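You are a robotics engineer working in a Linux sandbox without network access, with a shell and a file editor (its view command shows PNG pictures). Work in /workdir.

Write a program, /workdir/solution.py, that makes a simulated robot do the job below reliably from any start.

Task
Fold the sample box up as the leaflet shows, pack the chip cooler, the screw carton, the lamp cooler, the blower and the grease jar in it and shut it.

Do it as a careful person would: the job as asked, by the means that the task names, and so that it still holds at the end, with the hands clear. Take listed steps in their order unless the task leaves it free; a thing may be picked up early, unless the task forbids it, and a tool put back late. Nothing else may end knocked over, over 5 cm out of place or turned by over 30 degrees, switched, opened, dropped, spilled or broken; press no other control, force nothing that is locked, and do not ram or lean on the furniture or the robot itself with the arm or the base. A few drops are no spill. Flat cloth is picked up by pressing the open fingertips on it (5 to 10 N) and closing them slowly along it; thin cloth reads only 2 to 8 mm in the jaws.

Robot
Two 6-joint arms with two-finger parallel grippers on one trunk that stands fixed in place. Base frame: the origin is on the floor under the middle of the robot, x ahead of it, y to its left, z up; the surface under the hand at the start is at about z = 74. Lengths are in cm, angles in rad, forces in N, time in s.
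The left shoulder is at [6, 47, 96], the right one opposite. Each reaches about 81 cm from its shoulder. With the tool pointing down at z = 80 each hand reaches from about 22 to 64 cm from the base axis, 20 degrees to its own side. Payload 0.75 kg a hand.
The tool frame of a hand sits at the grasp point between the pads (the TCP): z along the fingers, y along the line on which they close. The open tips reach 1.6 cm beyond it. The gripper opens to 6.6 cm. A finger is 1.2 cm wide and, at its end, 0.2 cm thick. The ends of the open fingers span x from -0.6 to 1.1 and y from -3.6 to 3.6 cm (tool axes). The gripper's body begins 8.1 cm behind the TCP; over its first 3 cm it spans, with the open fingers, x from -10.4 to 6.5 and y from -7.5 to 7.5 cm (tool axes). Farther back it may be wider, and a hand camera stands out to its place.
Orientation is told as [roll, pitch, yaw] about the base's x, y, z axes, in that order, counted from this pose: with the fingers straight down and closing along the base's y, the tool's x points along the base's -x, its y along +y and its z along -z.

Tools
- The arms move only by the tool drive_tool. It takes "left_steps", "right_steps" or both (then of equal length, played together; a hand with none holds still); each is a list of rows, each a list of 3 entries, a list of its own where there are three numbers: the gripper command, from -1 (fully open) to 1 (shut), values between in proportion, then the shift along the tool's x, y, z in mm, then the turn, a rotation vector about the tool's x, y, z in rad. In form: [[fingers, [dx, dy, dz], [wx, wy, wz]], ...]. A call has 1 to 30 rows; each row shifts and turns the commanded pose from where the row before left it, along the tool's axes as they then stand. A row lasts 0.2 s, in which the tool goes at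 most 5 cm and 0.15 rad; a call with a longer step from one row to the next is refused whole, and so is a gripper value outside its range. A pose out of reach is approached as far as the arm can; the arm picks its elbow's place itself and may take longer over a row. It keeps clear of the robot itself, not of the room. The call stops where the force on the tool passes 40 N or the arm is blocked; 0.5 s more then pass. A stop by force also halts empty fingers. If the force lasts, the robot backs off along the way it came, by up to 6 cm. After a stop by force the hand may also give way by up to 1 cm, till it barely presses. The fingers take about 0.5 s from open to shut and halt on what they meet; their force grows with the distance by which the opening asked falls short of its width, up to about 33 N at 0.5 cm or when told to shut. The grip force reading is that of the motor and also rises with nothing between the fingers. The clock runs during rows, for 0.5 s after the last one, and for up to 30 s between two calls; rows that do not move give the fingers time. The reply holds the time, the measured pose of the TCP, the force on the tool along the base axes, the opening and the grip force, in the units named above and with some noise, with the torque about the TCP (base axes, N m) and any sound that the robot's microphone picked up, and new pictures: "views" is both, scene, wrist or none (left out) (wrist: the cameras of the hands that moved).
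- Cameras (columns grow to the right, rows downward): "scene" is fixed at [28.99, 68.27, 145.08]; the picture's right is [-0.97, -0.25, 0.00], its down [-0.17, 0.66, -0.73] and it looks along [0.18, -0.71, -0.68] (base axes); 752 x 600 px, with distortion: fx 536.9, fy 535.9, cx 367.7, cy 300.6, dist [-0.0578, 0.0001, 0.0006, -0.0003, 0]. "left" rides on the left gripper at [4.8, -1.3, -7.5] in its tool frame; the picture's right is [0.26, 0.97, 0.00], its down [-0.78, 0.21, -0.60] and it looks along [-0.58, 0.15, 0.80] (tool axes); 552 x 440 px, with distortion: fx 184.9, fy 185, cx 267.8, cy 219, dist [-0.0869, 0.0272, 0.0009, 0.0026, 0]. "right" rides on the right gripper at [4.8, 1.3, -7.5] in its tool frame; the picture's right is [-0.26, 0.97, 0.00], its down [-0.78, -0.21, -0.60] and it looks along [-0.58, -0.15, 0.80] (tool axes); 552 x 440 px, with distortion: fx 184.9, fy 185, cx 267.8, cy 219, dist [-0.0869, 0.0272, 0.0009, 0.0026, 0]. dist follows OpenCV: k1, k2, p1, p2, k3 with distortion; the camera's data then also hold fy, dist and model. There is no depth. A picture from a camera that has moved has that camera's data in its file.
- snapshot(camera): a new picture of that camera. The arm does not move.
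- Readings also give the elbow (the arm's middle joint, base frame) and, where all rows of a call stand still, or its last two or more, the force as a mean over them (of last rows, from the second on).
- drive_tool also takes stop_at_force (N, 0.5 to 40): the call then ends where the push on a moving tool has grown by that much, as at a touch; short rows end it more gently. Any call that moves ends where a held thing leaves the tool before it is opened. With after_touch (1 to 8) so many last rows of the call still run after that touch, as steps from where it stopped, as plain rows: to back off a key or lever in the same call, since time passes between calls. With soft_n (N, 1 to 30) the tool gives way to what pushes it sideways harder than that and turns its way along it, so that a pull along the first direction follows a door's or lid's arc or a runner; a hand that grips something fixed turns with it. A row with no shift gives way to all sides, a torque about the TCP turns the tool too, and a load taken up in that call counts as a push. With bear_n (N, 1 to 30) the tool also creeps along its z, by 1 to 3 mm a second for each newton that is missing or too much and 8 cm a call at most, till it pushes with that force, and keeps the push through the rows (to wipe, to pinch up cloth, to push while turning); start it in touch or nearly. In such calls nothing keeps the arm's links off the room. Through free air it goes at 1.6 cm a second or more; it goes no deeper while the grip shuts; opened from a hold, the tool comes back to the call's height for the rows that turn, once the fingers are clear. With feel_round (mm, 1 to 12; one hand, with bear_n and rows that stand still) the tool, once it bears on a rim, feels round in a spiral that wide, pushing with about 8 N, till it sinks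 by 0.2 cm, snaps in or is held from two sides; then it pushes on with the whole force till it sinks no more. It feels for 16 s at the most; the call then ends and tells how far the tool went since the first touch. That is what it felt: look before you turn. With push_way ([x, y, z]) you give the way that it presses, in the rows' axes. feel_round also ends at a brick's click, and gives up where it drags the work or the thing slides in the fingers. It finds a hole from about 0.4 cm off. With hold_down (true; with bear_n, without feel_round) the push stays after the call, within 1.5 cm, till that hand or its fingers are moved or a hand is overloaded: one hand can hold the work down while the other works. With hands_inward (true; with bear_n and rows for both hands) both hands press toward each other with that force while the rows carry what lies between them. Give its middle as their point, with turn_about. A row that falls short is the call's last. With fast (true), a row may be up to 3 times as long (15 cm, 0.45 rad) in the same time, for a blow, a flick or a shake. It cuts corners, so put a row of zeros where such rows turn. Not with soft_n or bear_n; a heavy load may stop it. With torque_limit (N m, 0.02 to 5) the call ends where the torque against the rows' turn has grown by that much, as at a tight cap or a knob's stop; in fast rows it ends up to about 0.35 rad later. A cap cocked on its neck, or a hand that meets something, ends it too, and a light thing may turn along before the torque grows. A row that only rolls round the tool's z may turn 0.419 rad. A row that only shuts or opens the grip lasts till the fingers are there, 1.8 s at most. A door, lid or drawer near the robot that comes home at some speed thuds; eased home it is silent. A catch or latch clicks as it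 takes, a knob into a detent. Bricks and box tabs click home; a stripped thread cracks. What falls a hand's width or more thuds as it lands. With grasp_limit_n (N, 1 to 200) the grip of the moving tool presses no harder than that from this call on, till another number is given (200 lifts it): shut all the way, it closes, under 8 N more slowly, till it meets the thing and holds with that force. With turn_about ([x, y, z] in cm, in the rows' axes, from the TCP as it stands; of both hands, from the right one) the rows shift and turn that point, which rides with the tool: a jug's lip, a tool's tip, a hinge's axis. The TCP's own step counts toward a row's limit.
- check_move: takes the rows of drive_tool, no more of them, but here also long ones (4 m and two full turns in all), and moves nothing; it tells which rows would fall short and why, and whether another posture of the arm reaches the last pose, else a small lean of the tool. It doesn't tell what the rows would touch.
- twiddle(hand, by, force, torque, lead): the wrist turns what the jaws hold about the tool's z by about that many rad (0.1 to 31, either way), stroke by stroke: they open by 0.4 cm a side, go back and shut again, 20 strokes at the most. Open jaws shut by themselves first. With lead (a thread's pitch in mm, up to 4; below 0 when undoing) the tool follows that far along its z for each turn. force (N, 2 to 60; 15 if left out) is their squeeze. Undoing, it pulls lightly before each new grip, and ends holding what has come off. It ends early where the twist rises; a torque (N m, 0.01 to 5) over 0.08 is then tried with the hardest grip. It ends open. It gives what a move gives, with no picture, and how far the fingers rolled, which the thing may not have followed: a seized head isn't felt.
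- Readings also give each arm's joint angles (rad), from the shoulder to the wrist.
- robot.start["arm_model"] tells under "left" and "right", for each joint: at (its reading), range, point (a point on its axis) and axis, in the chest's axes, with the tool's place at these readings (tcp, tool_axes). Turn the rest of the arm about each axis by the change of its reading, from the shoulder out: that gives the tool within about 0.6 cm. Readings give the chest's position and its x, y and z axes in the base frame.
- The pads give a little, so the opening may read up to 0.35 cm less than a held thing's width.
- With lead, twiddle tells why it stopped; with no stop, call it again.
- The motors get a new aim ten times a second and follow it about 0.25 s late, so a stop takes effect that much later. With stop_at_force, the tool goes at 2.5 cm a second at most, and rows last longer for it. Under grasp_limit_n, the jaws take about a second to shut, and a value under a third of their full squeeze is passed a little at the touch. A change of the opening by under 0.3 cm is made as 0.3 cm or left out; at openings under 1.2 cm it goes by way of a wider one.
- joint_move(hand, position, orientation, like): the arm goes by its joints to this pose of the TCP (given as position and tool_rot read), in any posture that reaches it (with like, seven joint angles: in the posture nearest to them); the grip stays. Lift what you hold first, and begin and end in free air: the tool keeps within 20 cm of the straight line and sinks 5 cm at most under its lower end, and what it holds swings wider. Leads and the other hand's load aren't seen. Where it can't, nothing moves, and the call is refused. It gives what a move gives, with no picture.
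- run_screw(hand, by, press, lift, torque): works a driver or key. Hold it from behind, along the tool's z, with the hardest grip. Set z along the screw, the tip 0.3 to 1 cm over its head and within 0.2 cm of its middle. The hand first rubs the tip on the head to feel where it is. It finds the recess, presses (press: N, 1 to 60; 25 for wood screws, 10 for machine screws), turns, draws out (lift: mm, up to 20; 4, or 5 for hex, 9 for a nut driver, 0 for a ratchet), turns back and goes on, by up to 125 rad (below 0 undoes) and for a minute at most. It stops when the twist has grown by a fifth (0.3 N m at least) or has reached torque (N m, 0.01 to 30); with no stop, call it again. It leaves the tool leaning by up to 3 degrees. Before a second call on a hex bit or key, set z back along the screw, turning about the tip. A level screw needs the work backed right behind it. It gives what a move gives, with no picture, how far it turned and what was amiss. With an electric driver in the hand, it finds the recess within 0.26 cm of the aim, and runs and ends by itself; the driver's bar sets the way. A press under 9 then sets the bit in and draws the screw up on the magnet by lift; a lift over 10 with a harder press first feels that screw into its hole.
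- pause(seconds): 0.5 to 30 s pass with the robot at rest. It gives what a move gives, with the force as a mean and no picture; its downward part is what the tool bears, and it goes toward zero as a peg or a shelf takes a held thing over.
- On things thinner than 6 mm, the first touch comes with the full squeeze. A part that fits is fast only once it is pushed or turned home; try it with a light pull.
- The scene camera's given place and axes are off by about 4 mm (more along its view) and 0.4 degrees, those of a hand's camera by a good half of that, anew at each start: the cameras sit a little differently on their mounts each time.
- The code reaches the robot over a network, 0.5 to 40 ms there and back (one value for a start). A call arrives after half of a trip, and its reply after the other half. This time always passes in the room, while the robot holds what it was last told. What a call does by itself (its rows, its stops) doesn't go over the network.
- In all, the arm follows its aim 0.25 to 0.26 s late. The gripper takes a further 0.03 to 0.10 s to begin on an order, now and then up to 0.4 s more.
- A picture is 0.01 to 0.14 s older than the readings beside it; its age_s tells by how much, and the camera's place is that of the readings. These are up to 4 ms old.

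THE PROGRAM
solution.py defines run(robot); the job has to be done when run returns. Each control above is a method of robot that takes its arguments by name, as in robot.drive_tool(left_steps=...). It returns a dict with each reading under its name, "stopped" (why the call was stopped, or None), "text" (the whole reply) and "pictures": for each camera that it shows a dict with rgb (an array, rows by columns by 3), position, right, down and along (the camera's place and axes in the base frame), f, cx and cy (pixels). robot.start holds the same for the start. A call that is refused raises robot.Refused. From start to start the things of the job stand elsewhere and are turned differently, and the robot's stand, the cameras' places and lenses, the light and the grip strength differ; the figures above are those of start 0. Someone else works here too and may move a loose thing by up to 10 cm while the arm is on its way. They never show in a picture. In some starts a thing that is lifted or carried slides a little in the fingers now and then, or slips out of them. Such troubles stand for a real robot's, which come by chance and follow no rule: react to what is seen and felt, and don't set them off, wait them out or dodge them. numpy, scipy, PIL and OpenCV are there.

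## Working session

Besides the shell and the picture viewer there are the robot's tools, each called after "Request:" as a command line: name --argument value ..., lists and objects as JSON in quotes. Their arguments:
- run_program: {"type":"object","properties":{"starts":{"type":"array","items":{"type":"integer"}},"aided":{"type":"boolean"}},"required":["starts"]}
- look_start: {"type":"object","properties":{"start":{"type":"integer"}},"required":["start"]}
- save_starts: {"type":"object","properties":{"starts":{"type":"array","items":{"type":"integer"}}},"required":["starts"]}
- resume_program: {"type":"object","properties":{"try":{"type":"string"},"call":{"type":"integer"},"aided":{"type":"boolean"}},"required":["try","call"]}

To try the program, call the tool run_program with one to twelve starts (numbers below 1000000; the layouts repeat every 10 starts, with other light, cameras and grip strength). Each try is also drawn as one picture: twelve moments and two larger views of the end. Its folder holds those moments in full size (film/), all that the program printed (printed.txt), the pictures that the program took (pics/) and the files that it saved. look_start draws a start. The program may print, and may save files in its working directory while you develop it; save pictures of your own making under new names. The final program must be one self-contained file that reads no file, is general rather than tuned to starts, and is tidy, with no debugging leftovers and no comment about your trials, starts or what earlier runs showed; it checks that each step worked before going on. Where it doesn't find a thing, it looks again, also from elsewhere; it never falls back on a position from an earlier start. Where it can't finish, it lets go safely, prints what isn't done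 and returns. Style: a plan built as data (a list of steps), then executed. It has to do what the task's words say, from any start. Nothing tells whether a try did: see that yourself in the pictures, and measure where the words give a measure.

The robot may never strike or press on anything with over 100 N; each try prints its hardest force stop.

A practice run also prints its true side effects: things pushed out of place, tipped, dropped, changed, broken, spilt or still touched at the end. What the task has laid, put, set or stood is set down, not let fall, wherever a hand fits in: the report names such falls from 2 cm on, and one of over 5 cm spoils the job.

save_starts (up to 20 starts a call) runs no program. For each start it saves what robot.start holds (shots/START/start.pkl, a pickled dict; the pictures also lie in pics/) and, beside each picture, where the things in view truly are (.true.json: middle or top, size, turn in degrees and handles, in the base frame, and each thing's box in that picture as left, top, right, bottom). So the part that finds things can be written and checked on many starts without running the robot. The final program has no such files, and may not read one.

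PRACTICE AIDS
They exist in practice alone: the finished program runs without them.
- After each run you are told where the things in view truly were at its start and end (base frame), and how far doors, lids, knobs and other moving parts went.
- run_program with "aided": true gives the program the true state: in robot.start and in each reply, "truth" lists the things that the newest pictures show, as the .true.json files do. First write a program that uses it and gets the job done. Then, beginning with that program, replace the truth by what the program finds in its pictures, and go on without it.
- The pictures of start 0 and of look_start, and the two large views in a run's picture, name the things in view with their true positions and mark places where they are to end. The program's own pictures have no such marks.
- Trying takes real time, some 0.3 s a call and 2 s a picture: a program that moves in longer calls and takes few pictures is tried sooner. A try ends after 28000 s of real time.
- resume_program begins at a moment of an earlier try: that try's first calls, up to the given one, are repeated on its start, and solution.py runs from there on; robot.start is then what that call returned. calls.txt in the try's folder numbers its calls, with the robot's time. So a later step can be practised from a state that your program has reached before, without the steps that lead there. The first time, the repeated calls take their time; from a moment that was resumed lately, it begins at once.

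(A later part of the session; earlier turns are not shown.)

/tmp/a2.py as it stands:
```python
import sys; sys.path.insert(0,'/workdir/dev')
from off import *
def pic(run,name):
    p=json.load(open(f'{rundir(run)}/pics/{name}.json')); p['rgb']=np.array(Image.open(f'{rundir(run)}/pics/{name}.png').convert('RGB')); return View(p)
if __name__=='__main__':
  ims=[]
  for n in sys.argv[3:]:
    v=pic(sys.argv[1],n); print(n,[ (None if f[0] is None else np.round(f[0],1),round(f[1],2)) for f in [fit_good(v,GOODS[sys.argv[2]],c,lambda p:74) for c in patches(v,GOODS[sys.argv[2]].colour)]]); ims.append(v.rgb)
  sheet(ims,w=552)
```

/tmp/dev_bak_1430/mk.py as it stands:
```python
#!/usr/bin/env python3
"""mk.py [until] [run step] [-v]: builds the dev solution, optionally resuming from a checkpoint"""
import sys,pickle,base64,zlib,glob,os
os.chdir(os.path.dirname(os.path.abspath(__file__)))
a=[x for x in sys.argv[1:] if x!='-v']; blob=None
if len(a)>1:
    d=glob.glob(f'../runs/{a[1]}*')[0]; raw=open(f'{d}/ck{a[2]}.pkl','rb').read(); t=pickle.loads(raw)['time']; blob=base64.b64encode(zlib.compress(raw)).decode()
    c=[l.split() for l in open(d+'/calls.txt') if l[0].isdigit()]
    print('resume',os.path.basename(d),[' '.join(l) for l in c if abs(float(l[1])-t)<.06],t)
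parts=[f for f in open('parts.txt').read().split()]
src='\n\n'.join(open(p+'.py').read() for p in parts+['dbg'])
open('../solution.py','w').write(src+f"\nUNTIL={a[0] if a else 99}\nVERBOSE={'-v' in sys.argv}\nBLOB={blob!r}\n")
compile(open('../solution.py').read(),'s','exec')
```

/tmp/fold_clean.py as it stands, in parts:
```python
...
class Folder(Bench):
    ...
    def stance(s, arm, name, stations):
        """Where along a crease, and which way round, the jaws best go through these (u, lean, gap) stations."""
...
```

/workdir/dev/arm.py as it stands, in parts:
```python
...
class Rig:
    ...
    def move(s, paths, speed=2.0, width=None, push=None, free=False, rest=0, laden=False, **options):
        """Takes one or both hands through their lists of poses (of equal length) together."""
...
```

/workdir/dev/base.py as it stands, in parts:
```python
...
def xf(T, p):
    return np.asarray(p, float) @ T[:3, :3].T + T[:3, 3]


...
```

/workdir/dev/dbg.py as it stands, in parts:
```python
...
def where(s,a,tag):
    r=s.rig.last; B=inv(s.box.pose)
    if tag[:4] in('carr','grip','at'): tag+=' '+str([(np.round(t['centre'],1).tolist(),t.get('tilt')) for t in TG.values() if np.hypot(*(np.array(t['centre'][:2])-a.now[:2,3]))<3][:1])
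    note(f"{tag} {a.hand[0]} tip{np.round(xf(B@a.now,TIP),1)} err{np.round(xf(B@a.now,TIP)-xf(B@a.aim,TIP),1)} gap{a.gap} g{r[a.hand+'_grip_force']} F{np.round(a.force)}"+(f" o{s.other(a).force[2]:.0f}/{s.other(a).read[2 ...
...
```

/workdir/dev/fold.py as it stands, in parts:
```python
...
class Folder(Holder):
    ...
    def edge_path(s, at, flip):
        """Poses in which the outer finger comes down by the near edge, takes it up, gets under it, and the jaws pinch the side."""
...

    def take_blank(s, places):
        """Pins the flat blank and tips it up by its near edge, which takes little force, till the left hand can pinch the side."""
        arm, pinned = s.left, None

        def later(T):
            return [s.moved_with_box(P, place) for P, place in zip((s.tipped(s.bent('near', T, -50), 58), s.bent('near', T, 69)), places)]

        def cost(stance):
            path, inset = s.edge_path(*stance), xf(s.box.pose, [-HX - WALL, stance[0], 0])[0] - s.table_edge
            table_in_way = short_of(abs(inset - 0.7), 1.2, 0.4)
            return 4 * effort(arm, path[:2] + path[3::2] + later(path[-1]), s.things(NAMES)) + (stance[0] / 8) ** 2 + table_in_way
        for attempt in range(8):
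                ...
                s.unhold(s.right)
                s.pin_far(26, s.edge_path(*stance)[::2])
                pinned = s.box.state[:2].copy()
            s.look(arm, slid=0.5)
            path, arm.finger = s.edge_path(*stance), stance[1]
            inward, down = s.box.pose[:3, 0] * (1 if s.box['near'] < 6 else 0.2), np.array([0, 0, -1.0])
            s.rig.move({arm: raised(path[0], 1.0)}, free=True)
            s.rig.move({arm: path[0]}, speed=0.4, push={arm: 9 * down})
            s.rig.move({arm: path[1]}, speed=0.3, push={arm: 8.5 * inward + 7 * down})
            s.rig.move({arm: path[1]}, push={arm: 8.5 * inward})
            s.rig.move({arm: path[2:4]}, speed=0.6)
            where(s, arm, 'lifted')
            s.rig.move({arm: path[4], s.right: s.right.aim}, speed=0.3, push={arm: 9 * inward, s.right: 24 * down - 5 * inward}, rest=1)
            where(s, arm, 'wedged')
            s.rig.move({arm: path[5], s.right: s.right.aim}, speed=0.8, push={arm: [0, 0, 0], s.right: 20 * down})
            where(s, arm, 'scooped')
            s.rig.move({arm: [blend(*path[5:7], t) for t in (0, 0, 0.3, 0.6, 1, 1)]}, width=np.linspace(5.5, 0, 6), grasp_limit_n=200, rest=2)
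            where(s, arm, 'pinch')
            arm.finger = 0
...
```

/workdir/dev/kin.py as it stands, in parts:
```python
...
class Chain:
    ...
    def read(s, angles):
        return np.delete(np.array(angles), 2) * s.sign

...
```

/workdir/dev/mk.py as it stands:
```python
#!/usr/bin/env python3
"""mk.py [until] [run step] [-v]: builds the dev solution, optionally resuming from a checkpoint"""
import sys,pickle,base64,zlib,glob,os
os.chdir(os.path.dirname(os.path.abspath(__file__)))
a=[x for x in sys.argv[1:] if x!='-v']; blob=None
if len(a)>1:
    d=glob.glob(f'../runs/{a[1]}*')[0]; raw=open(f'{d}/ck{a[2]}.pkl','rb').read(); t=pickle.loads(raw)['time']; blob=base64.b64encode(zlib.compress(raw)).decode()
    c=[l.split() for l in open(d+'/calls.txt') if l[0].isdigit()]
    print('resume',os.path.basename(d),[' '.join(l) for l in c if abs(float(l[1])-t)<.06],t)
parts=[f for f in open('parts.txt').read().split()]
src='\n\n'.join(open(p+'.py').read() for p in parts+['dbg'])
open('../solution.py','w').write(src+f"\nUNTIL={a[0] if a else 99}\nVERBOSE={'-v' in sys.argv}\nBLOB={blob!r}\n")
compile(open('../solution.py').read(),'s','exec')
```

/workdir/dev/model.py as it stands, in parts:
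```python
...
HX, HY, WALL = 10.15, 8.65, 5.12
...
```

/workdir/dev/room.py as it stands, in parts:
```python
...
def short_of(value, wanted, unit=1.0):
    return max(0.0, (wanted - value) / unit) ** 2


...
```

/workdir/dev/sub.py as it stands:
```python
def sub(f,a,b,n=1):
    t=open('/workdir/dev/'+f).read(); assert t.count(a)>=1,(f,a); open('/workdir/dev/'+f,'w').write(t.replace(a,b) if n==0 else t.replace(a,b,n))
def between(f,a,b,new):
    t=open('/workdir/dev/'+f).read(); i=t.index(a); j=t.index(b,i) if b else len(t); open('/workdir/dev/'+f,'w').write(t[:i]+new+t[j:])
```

Request:
resume_program --try "110_start35" --call 52 --aided true

```text
start 35: the program ran to its end; ended at 350 s after 202 calls; force stops 4, the hardest at 40 N; side effects: none; picture: runs/111_start35/film.png
truly, at the start (base frame, cm): sample box middle [44.3, 5.5, 74.1], turned -1.0 degrees; chip cooler middle [40.8, -25.3, 75.2], turned -91.0 degrees; sample box inside top [44.3, 5.7, 74.3], turned -1.0 degrees; screw carton middle [49.3, -33.8, 75.1], turned -88.0 degrees; lamp cooler middle [49.5, -19.9, 75.2], turned -71.0 degrees; blower middle [60.0, -19.5, 75.0], turned -92.0 degrees; grease jar middle [48.3, -26.9, 75.4], turned -87.0 degrees; sample box left side middle [31.6, 5.6, 74.1], turned to 0.0 degrees (shut 90.0, open 0.0); sample box left front ear middle [31.5, -5.6, 74.1], turned to -0.0 degrees (shut 90.0, open 0.0); sample box left back ear middle [31.8, 16.8, 74.1], turned to 0.0 degrees (shut 90.0, open 0.0); sample box front wall middle [44.2, -5.7, 74.1], turned to -0.0 degrees (shut 90.0, open 0.0); sample box wall top middle [44.2, -8.6, 74.1], turned to -0.0 degrees (shut 90.0, open 0.0); sample box back wall middle [44.5,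 16.7, 74.1], turned to -0.0 degrees (shut 90.0, open 0.0); sample box inner wall middle [44.1, -11.5, 74.1], turned to -0.0 degrees (shut 90.0, open 0.0); sample box left lid wing middle [32.9, 27.9, 74.1], turned to 0.0 degrees (shut 90.0, open 0.0); sample box right side middle [57.0, 5.3, 74.1], turned to 0.0 degrees (shut 90.0, open 0.0)
truly, at the end (base frame, cm): sample box middle [43.2, 5.6, 74.2], turned -1.0 degrees; chip cooler middle [40.8, -25.3, 75.2], turned -91.0 degrees; sample box inside top [43.2, 5.8, 74.3], turned -1.0 degrees; screw carton middle [49.3, -33.8, 75.1], turned -88.0 degrees; lamp cooler middle [49.5, -19.9, 75.2], turned -71.0 degrees; blower middle [60.0, -19.5, 75.0], turned -92.0 degrees; grease jar middle [48.3, -26.9, 75.4], turned -87.0 degrees; sample box lid flap middle [43.8, 37.8, 74.1], turned to 0.0 degrees (shut 90.0, open 0.0); sample box left lid wing middle [31.9, 28.1, 74.2], turned to 0.0 degrees (shut 90.0, open 0.0); sample box lid middle [43.6, 27.6, 74.2], turned to -0.0 degrees (shut 90.0, open 0.0); sample box left back ear middle [30.7, 17.0, 74.2], turned to 0.0 degrees (shut 90.0, open 0.0); sample box right lid wing middle [55.3, 27.7, 74.2], turned to 0.0 degrees (shut 90.0, open 0.0); sample box back wall middle [43.4, 16.9, 74.2], turned to 0.0 degrees (shut 90.0, open 0.0); sample box inner wall middle [42.9, -11.3, 74.2], turned to 0.0 degrees (shut 90.0, open 0.0); sample box right back ear middle [56.1, 16.6, 74.2], turned to 0.1 degrees (shut 90.0, open 0.0); sample box wall top middle [43.0, -8.5, 74.2], turned to 0.0 degrees (shut 90.0, open 0.0)
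truly, parts that move: sample box left side turns from 90 (shut) to 0 (open) degrees: 0 at the start, 0 to 0 on the way, 0 at the end; sample box left front ear turns from 90 (shut) to 0 (open) degrees: -0 at the start, -0 to -0 on the way, 0 at the end; sample box left back ear turns from 90 (shut) to 0 (open) degrees: 0 at the start, 0 to 0 on the way, 0 at the end; sample box front wall turns from 90 (shut) to 0 (open) degrees: -0 at the start, -0 to 0.1 on the way, 0 at the end; sample box wall top turns from 90 (shut) to 0 (open) degrees: -0 at the start, -0 to -0 on the way, 0 at the end; sample box back wall turns from 90 (shut) to 0 (open) degrees: -0 at the start, -0 to -0 on the way, 0 at the end; sample box inner wall turns from 90 (shut) to 0 (open) degrees: -0 at the start, -0 to -0 on the way, 0 at the end; sample box left lid wing turns from 90 (shut) to 0 (open) degrees: 0 at the start, 0 to 0 on the way, 0 at the end
FAILED 2 a hand was stopped on its way
```

```bash
cd /workdir/dev; ./nn 111 2 3; ls ../runs/110_start34/pics | grep png | tail -32 | tr '\n' ' '; awk '$2>826 && $2<836' ../runs/110_start34/calls.txt | tr '\n' ';';  awk '$2>790 && $2<815' ../runs/110_start35/calls.txt | tr '\n' ';'
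```

```text
102 == 2 trial
102 press left 0.0 tilt 10 gap 23.6
111 look0 444 0.98 | d[0.3 0.2 0.9] 
115 held l tip[-0.3 5.1 0.2] err[-0.3 0.1 -0.] gap0.0 g16.6 F[5. -2. 16.] [44.3 5.5 -1.] 
117 slid 8 -2 l tip[-1.5 5.4 0.2] err[0.5 0.4 -0.] gap0.0 g16.2 F[15. -8. 2.] [44.1 5.5 -1.] 
118 insist l tip[-2.3 5. 0.2] err[-0.3 -0. 0.] gap0.0 g16.4 F[4. 2. 3.] [44.1 5.5 -1.] 
121 look1 364 1.00 | d[0.3 0.3 0.8] 
121 press left 0.0 tilt 10 gap 23.6
122 look2 406 0.99 | d[0.3 0.3 0.8] 
126 held l tip[-0. 5.1 0.2] err[-0. 0.1 -0.] gap0.0 g16.1 F[6. -5. 17.] [44.1 5.5 -1.] 
127 slid 14 -2 l tip[-1.3 5.5 0.2] err[0.7 0.5 -0.] gap0.0 g16.9 F[18. -9. 7.] [44. 5.6 -1.] 
129 insist l tip[-1.9 5.3 0.2] err[0.1 0.3 -0.] gap0.0 g16.6 F[18. -3. 9.] [44. 5.6 -1.] 
132 look3 362 1.00 | d[0.3 0.3 0.8] 
132 press left 0.0 tilt 10 gap 23.6
133 look4 390 1.00 | d[0.3 0.3 0.8] 
137 held l tip[-0.1 5.1 0.1] err[-0.1 0.1 -0.] gap0.0 g16.1 F[7. -6. 23.] [44. 5.5 -1.] 
137 STOP drive_tool row 4 (left hand): the force on the tool passed its limit a [12. -10. 2.] [6. 2. 1.]
140 SETBACK a hand was stopped on its way
167 look5 492 0.94 | d[0.4 0.3 0.9] 
167 look6 499 0.94 | d[0.4 0.3 0.9] 
167 look7 506 0.94 | d[0.4 0.3 0.9] 
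167 look8 490 0.94 | d[0.4 0.3 0.9] 
167 press left 0.0 tilt 10 gap 23.6
177 look9 415 0.99 | d[0.4 0.2 0.8] 
181 held l tip[-0. 5. 0.1] err[-0. -0. -0.] gap0.0 g16.4 F[-6. 7. 10.] [44.1 5.5 -1.] 
182 slid 8 -2 l tip[-1.3 5.3 0.2] err[0.7 0.3 -0.] gap0.0 g16.2 F[16. -8. 2.] [43.9 5.6 -1.] 
183 insist l tip[-2. 5.2 0.2] err[-0. 0.2 0.] gap0.0 g16.5 F[6. -1. 2.] [43.9 5.5 -1.] 
186 look10 340 1.00 | d[0.3 0.3 0.7] 
186 press left 0.0 tilt 10 gap 23.6
187 look11 398 0.99 | d[0.4 0.3 0.7] 
191 held l tip[0.1 5. 0.2] err[0.1 0. -0.] gap0.0 g16.4 F[10. -8. 15.] [43.8 5.5 -1.] 
192 slid 14 -2 l tip[-1.2 5.5 0.2] err[0.8 0.5 -0.] gap0.0 g16.9 F[17. -8. 8.] [43.7 5.6 -1.] 
194 insist l tip[-2.4 5. 0.2] err[-0.4 0.1 -0.] gap0.0 g16.5 F[4. 3. 7.] [43.6 5.6 -1.] 
196 look12 330 1.00 | d[0.3 0.2 0.7] 
196 press left 0.0 tilt 10 gap 23.7
198 look13 390 0.99 | d[0.3 0.2 0.7] 
202 held l tip[0. 5.1 0.1] err[0. 0.1 -0.] gap0.0 g16.8 F[5. -6. 22.] [43.6 5.6 -1.] 
202 STOP drive_tool row 5 (left hand): the force on the tool passed its limit a [12. -9. 1.] [-0. -1. -2.]
205 SETBACK a hand was stopped on its way
232 look14 565 0.95 | d[0.4 0.3 0.7] 
232 look15 547 0.94 | d[0.4 0.3 0.7] 
232 look16 575 0.95 | d[0.4 0.3 0.7] 
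232 look17 545 0.94 | d[0.4 0.3 0.7] 
232 press left 0.0 tilt 10 gap 23.6
242 look18 383 0.99 | d[0.3 0.2 0.6] 
246 held l tip[0. 5. 0.2] err[0. -0. 0.] gap0.0 g15.6 F[3. -0. 11.] [43.8 5.5 -1.] 
247 slid 8 -2 l tip[-1.5 5.4 0.2] err[0.5 0.4 -0.] gap0.0 g16.3 F[16. -8. 2.] [43.5 5.6 -1.] 
249 insist l tip[-2.1 5. 0.2] err[-0.1 0. 0.] gap0.0 g15.5 F[8. -1. 1.] [43.5 5.6 -1.] 
251 look19 327 1.00 | d[0.3 0.2 0.5] 
251 press left 0.0 tilt 10 gap 23.7
253 look20 392 1.00 | d[0.3 0.2 0.6] 
256 held l tip[-0. 5.1 0.2] err[-0. 0.1 -0.] gap0.0 g15.7 F[5. -6. 16.] [43.5 5.6 -1.] 
258 slid 14 -2 l tip[-1.4 5.5 0.2] err[0.6 0.5 -0.] gap0.0 g16.1 F[18. -8. 6.] [43.4 5.6 -1.] 
260 insist l tip[-1.9 5.3 0.2] err[0.1 0.3 -0.] gap0.0 g15.2 F[8. 5. 8.] [43.4 5.6 -1.] 
262 look21 305 1.00 | d[0.3 0.2 0.6] 
262 press left 0.0 tilt 10 gap 23.8
264 look22 370 0.99 | d[0.3 0.2 0.6] 
268 held l tip[-0. 5.2 0.1] err[-0. 0.2 -0.] gap0.0 g16.0 F[3. -3. 24.] [43.4 5.6 -1.] 
268 STOP drive_tool row 5 (left hand): the force on the tool passed its limit a [9. -7. -1.] [-1. -0. -2.]
270 SETBACK a hand was stopped on its way
298 look23 555 0.94 | d[0.3 0.3 0.7] 
298 look24 548 0.94 | d[0.3 0.3 0.6] 
298 look25 556 0.94 | d[0.3 0.3 0.7] 
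298 look26 553 0.94 | d[0.3 0.3 0.6] 
298 press left 0.0 tilt 10 gap 23.8
308 look27 364 1.00 | d[0.3 0.2 0.6] 
311 held l tip[-0.1 4.9 0.1] err[-0.1 -0.1 -0.] gap0.0 g15.2 F[8. -5. 16.] [43.5 5.6 -1.] 
313 slid 8 -2 l tip[-1.5 5.4 0.2] err[0.5 0.4 -0.] gap0.0 g15.0 F[15. -9. 2.] [43.3 5.6 -1.] 
315 insist l tip[-2. 5.1 0.2] err[-0. 0.1 0.] gap0.0 g15.4 F[8. -1. 2.] [43.3 5.6 -1.] 
317 look28 325 1.00 | d[0.3 0.3 0.5] 
317 press left 0.0 tilt 10 gap 23.8
318 look29 366 1.00 | d[0.3 0.3 0.6] 
322 held l tip[0. 5.2 0.1] err[0. 0.2 -0.] gap0.0 g14.9 F[10. -7. 17.] [43.3 5.6 -1.] 
324 slid 14 -2 l tip[-1.3 5.5 0.2] err[0.7 0.6 -0.] gap0.0 g14.8 F[18. -8. 7.] [43.2 5.7 -1.] 
326 insist l tip[-1.9 5.3 0.2] err[0.1 0.3 -0.] gap0.0 g15.3 F[16. -2. 8.] [43.2 5.6 -1.] 
328 look30 313 1.00 | d[0.3 0.3 0.5] 
328 press left 0.0 tilt 10 gap 23.9
329 look31 376 1.00 | d[0.3 0.3 0.5] 
333 held l tip[0.1 5.1 0.2] err[0.1 0.1 -0.] gap0.0 g15.2 F[10. -9. 22.] [43.2 5.6 -1.] 
333 STOP drive_tool row 5 (left hand): the force on the tool passed its limit a [5. -4. 0.] [-0. -0. -2.]
336 SETBACK a hand was stopped on its way
350 END | ch[-1.9 -30.9 1.1] sc[6.8 -39.3 1.] la[6.7 -25.4 1.1] bl[17.2 -24.8 0.9] gr[5.7 -32.4 1.3]
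434_scene.png 436_right.png 438_right.png 448_right.png 449_scene.png 450_scene.png 452_right.png 454_right.png 464_right.png 465_scene.png 466_scene.png 468_right.png 470_right.png 480_right.png 481_scene.png 483_right.png 484_scene.png 486_right.png 488_right.png 498_right.png 499_scene.png 510_scene.png 511_right.png 512_left.png 519_scene.png 520_right.png 535_left.png 539_right.png 541_scene.png 542_scene.png 543_scene.png 544_scene.png 451 826.3 s drive_tool;452 826.3 s snapshot;453 826.3 s snapshot;454 832.8 s drive_tool;455 832.8 s snapshot;456 832.9 s snapshot;434 790.9 s drive_tool;435 792.2 s drive_tool;436 794.0 s drive_tool;437 796.1 s drive_tool;438 796.1 s snapshot;439 796.2 s snapshot;440 796.3 s snapshot;441 805.1 s drive_tool;442 811.6 s drive_tool;443 812.3 s drive_tool;444 812.3 s snapshot;445 813.5 s drive_tool;446 813.5 s snapshot;447 813.6 s snapshot;
```

```bash
cd /workdir/dev; cat parts.txt; cat > /tmp/e.py <<'E'
from sub import *
sub('fold.py',"""    def take_blank(s, places):""",'''    def inset(s, at):
        """How far the blank's near edge lies in from the table's."""
        return xf(s.box.pose, [-HX - WALL, at, 0])[0] - s.table_edge

    def take_blank(s, places):''')
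sub('fold.py',"""            path, inset = s.edge_path(*stance), xf(s.box.pose, [-HX - WALL, stance[0], 0])[0] - s.table_edge
            table_in_way = short_of(abs(inset - 0.7), 1.2, 0.4)
""","""            path, table_in_way = s.edge_path(*stance), short_of(abs(s.inset(stance[0]) - 0.7), 1.2, 0.4)
""")
sub('fold.py',"""            s.rig.move({arm: path[1]}, speed=0.3, push={arm: 8.5 * inward + 7 * down})
            s.rig.move({arm: path[1]}, push={arm: 8.5 * inward})
""","""            where(s, arm, f'down {s.inset(stance[0]):.1f}')
            if -0.2 < s.inset(stance[0]) < 1.4:
                s.rig.move({arm: path[1]}, speed=0.2, push={arm: 2 * inward + 3 * down})
            else:
                s.rig.move({arm: path[1]}, speed=0.3, push={arm: 8.5 * inward + 7 * down})
            where(s, arm, 'in')
            s.rig.move({arm: [path[1]] * 2}, push={arm: 8.5 * inward})
            where(s, arm, 'edge')
""")
E
python3 - <<'E'
import sys; sys.path.insert(0,'/workdir/dev'); exec(open('/tmp/e.py').read())
E
./mk.py 3 110_start35 2; python3 /tmp/a2.py 110_start34 'screw carton' 498_right;  python3 /tmp/a2.py 110_start30 'screw carton' $(ls ../runs/110_start30/pics | grep right.png | tail -1 | sed 's/.png//') >/dev/null; ls ../runs/110_start35/pics | grep png | awk -F_ '$1>430 && $1<470' | tr '\n' ' '
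```

```text
base kin cam model arm see track goods room job hold fold walls lid pack shut plan
resume 110_start35 ['52 102.2 s drive_tool'] 102.2
498_right [(None, 0.0), (None, 0.0), (array([36.1,  0.6, 74. , 78. ]), 0.94), (None, 0.0), (None, 0.0), (None, 0.0), (None, 0.0), (None, 0.0), (None, 0.0), (array([36.1,  0.6, 74. , 78. ]), 0.94), (None, 0.0), (None, 0.0), (None, 0.0), (None, 0.0)]
436_scene.png 437_left.png 439_scene.png 440_left.png 448_scene.png 449_left.png 453_scene.png 455_right.png 457_right.png 467_right.png 468_scene.png 469_scene.png 
```

Request:
resume_program --try "110_start35" --call 52 --aided true

```text
start 35: the program ran to its end; ended at 235 s after 87 calls; force stops 1, the hardest at 40 N; side effects: sample box left side is still touched; picture: runs/112_start35/film.png
truly, at the start (base frame, cm): sample box middle [44.3, 5.5, 74.1], turned -1.0 degrees; chip cooler middle [40.8, -25.3, 75.2], turned -91.0 degrees; sample box inside top [44.3, 5.7, 74.3], turned -1.0 degrees; screw carton middle [49.3, -33.8, 75.1], turned -88.0 degrees; lamp cooler middle [49.5, -19.9, 75.2], turned -71.0 degrees; blower middle [60.0, -19.5, 75.0], turned -92.0 degrees; grease jar middle [48.3, -26.9, 75.4], turned -87.0 degrees; sample box left side middle [31.6, 5.6, 74.1], turned to 0.0 degrees (shut 90.0, open 0.0); sample box left front ear middle [31.5, -5.6, 74.1], turned to -0.0 degrees (shut 90.0, open 0.0); sample box left back ear middle [31.8, 16.8, 74.1], turned to 0.0 degrees (shut 90.0, open 0.0); sample box front wall middle [44.2, -5.7, 74.1], turned to -0.0 degrees (shut 90.0, open 0.0); sample box wall top middle [44.2, -8.6, 74.1], turned to -0.0 degrees (shut 90.0, open 0.0); sample box back wall middle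 [44.5, 16.7, 74.1], turned to -0.0 degrees (shut 90.0, open 0.0); sample box inner wall middle [44.1, -11.5, 74.1], turned to -0.0 degrees (shut 90.0, open 0.0); sample box left lid wing middle [32.9, 27.9, 74.1], turned to 0.0 degrees (shut 90.0, open 0.0); sample box right side middle [57.0, 5.3, 74.1], turned to 0.0 degrees (shut 90.0, open 0.0)
truly, at the end (base frame, cm): sample box middle [40.9, 9.2, 74.4], turned -21.0 degrees; chip cooler middle [40.8, -25.3, 75.2], turned -91.0 degrees; sample box inside top [40.9, 9.4, 74.6], turned -21.0 degrees; screw carton middle [49.3, -33.8, 75.1], turned -88.0 degrees; lamp cooler middle [49.5, -19.9, 75.2], turned -71.0 degrees; blower middle [60.0, -19.5, 75.0], turned -92.0 degrees; grease jar middle [48.3, -26.9, 75.4], turned -87.0 degrees; sample box left side middle [30.7, 13.1, 76.9], turned to 72.8 degrees (shut 90.0, open 0.0); sample box left back ear middle [34.7, 23.5, 77.2], turned to -0.1 degrees (shut 90.0, open 0.0); sample box back wall middle [44.9, 19.7, 74.6], turned to -1.6 degrees (shut 90.0, open 0.0); sample box left front ear middle [26.6, 2.6, 76.6], turned to 0.3 degrees (shut 90.0, open 0.0); sample box left lid wing middle [38.1, 34.2, 74.5], turned to -0.0 degrees (shut 90.0, open 0.0); sample box lid middle [48.8, 29.6, 74.5], turned to -0.6 degrees (shut 90.0, open 0.0); sample box front wall middle [36.8, -1.2, 74.2], turned to 1.5 degrees (shut 90.0, open 0.0); sample box wall top middle [35.7, -3.9, 74.2], turned to -0.0 degrees (shut 90.0, open 0.0); sample box right side middle [52.4, 4.7, 75.6], turned to 28.6 degrees (shut 90.0, open 0.0)
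truly, parts that move: sample box left side turns from 90 (shut) to 0 (open) degrees: 0 at the start, 0 to 72.8 on the way, 72.8 at the end; sample box left front ear turns from 90 (shut) to 0 (open) degrees: -0 at the start, -0.1 to 0.3 on the way, 0.3 at the end; sample box left back ear turns from 90 (shut) to 0 (open) degrees: 0 at the start, -0.1 to 0 on the way, -0.1 at the end; sample box front wall turns from 90 (shut) to 0 (open) degrees: -0 at the start, -0 to 4.4 on the way, 1.5 at the end; sample box wall top turns from 90 (shut) to 0 (open) degrees: -0 at the start, -0 to -0 on the way, -0 at the end; sample box back wall turns from 90 (shut) to 0 (open) degrees: -0 at the start, -1.6 to 7.8 on the way, -1.6 at the end; sample box inner wall turns from 90 (shut) to 0 (open) degrees: -0 at the start, -0 to -0 on the way, -0 at the end; sample box left lid wing turns from 90 (shut) to 0 (open) degrees: 0 at the start, 0 to 0 on the way, -0 at the end
```

```bash
cd /workdir/dev; W=110 ./nn 112 2 3 | grep -v look
```

```text
102 == 2 crease_far (41, 9, -22)
102 stance (3, -1) 9.4 28.600000000000065
107 press right 4.3 tilt 37 gap 1.5
117 held r tip[11.5 -6.8 0.4] err[-0. 0.2 0.] gap0.0 g16.2 F[8. 7. 16.] [44.3 5.5 -1.] 
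120 down 0.8 l tip[-13.2 3.5 -0.3] err[-0.4 0.5 -0.6] gap6.59 g0.0 F[-1. 3. 5.] o17/75.52 [44.3 5.5 -1.] 
121 in l tip[-13. 3.4 -0.3] err[-1. 0.4 -0.6] gap6.59 g0.2 F[-18. 16. 5.] o17/75.52 [44.3 5.5 -1.] 
122 edge l tip[-13. 3.4 -0.3] err[-1. 0.4 -0.6] gap6.62 g1.0 F[-24. 16. 3.] o16/75.51 [44.3 5.5 -1.] 
122 STOP drive_tool row 7 (left hand): the force on the tool passed its limit a [-5. 8. 2.] [11. 8. -0.]
126 SETBACK a hand was stopped on its way
153 stance (4.5, -1) 9.7 28.600000000000065
160 press right 4.2 tilt 37 gap 1.5
169 held r tip[11.7 -7. 0.4] err[0.1 0. 0.] gap0.0 g14.9 F[3. 2. 17.] [44.3 5.5 -1.] 
172 down 0.8 l tip[-13. 4.9 0.2] err[-0.2 0.4 -0.2] gap6.59 g0.0 F[-2. 4. 12.] o18/75.52 [44.3 5.5 -1.] 
173 in l tip[-11.9 4.8 0.3] err[0.1 0.3 -0.1] gap6.59 g0.0 F[-6. 9. 4.] o20/75.52 [44.3 5.5 -1.] 
174 edge l tip[-11.8 4.7 0.3] err[0.2 0.2 -0.1] gap6.59 g0.1 F[-16. 11. 4.] o18/75.51 [44.3 5.5 -1.] 
176 lifted l tip[-11.5 4.9 5.5] err[0.1 0.4 -0.2] gap6.59 g0.3 F[-1. -9. -7.] o18/75.51 n3 f10 F2 K3 [44.5 5.5
178 wedged l tip[-11.4 4.9 5.8] err[-0.4 0.4 -0.3] gap6.59 g0.1 F[-5. -10. -5.] o19/75.52 n5 f10 F2 K3 [44.6 5
179 scooped l tip[-9.2 4.7 10.1] err[-0.1 0.2 -0.1] gap6.59 g0.1 F[6. -11. -6.] o17/75.52 n10 [44.4 5.6 -1.] 
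182 pinch l tip[-10.3 4.7 10.3] err[-0.1 0.2 -0.1] gap0.0 g15.5 F[5. -11. -7.] o15/75.53 n10 [44.4 5.6 -1.] 
185 stance (6, -1) 8.1 28.600000000000065
190 down 1.0 l tip[-12.7 6.5 0.2] err[0.1 0.5 -0.1] gap6.59 g0.0 F[2. -3. 19.] o15/75.53 n10 [44.4 5.6 -1.] 
191 in l tip[-12.1 6.1 0.2] err[-0.2 0.1 -0.1] gap6.59 g0.5 F[-8. 8. 6.] o16/75.53 n10 [44.4 5.6 -1.] 
192 edge l tip[-11.8 6.1 0.3] err[0.1 0.1 -0.1] gap6.59 g0.3 F[-8. 9. 4.] o17/75.53 n10 [44.4 5.6 -1.] 
195 lifted l tip[-11.3 6.2 5.9] err[0. 0.2 -0.1] gap6.59 g0.2 F[5. -10. -8.] o17/75.53 n15 f10 F2 K2 [44.5 5.6
196 wedged l tip[-11.1 6.2 6.5] err[-0.3 0.2 -0.3] gap6.59 g0.1 F[-1. -2. -8.] o22/75.51 n17 f10 F2 K3 [44.6 5
198 scooped l tip[-9.1 5.9 10.6] err[-0.3 -0.1 -0.3] gap6.59 g0.6 F[5. -11. -8.] o18/75.52 n21 f19 F3 K5 [45. 
200 pinch l tip[-9.8 6. 10.5] err[0.4 -0. 0.1] gap0.22 g21.5 F[14. -16. -5.] o21/75.55 n20 f26 F4 K5 [45.4 5.5
207 press right 2.0 tilt 37 gap 2.0
214 held r tip[11.7 -7. 0.5] err[0.1 0. 0.1] gap0.0 g14.3 F[6. 3. 18.] n72 fF1 [40.9 9.4 -21.] 
225 tipped l tip[-1.2 5.1 20.] err[-0.3 -0.7 0.1] gap0.22 g20.8 F[-13. 6. 2.] o21/75.85 n30 f53 fF6 F4 K8 [45.
235 END n73 f29 fF1 F2 K-2 | ch[12.3 -32.2 1.1] sc[23.3 -37.1 1.] la[18.5 -24.1 1.1] bl[28.1 -19.9 0.9] gr[19.
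```

```bash
cd /workdir/dev; ls -la; cat parts.txt; wc -l *.py
```

```text
total 224
drwxr-xr-x 3 agent agent  4096 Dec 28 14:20 .
drwxr-xr-x 7 agent agent  4096 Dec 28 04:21 ..
-rw-r--r-- 1 agent agent  9237 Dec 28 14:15 arm.py
-rw-r--r-- 1 agent agent  1697 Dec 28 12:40 base.py
-rw-r--r-- 1 agent agent  1200 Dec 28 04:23 cam.py
-rw-r--r-- 1 agent agent  5571 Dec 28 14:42 dbg.py
-rw-r--r-- 1 agent agent   799 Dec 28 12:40 dry.py
-rw-r--r-- 1 agent agent   467 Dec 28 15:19 exp.py
-rwxr-xr-x 1 agent agent  1939 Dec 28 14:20 fin.py
-rw-r--r-- 1 agent agent  9983 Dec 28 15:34 fold.py
-rw-r--r-- 1 agent agent  4433 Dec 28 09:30 goods.py
-rw-r--r-- 1 agent agent   562 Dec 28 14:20 head.py
-rw-r--r-- 1 agent agent  6284 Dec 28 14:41 hold.py
-rw-r--r-- 1 agent agent  9873 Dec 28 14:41 job.py
-rw-r--r-- 1 agent agent  2546 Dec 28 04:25 kin.py
-rwxr-xr-x 1 agent agent   133 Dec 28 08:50 l
-rw-r--r-- 1 agent agent  6985 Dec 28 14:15 lid.py
-rw-r--r-- 1 agent agent   294 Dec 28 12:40 main.py
-rwxr-xr-x 1 agent agent   876 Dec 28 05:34 mk.py
-rw-r--r-- 1 agent agent  3853 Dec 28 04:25 model.py
-rw-r--r-- 1 agent agent   535 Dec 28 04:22 mont.py
-rwxr-xr-x 1 agent agent   276 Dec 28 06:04 n
-rwxr-xr-x 1 agent agent   484 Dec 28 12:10 nn
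-rw-r--r-- 1 agent agent  1711 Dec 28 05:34 off.py
drwxr-xr-x 2 agent agent  4096 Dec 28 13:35 old
-rw-r--r-- 1 agent agent  5848 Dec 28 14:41 pack.py
-rw-r--r-- 1 agent agent    67 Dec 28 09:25 parts.bak
-rw-r--r-- 1 agent agent    83 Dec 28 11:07 parts.main
-rw-r--r-- 1 agent agent    83 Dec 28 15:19 parts.txt
-rw-r--r-- 1 agent agent  2518 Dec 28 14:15 plan.py
-rw-r--r-- 1 agent agent  5047 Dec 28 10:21 room.py
-rw-r--r-- 1 agent agent  7221 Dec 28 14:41 see.py
-rw-r--r-- 1 agent agent   205 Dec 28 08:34 show.py
-rw-r--r-- 1 agent agent  6454 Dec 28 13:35 shut.py
-rwxr-xr-x 1 agent agent  1188 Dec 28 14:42 sm
-rw-r--r-- 1 agent agent   326 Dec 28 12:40 sub.py
-rw-r--r-- 1 agent agent  7337 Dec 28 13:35 track.py
-rw-r--r-- 1 agent agent 13430 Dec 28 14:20 walls.py
base kin cam model arm see track goods room job hold fold walls lid pack shut plan
   210 arm.py
    83 base.py
    29 cam.py
    79 dbg.py
    19 dry.py
     9 exp.py
    27 fin.py
   185 fold.py
    87 goods.py
     9 head.py
   127 hold.py
   189 job.py
    63 kin.py
   117 lid.py
     8 main.py
    13 mk.py
    96 model.py
    13 mont.py
    29 off.py
   114 pack.py
    44 plan.py
   112 room.py
   156 see.py
     6 show.py
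   113 shut.py
     4 sub.py
   160 track.py
   246 walls.py
  2347 total
```

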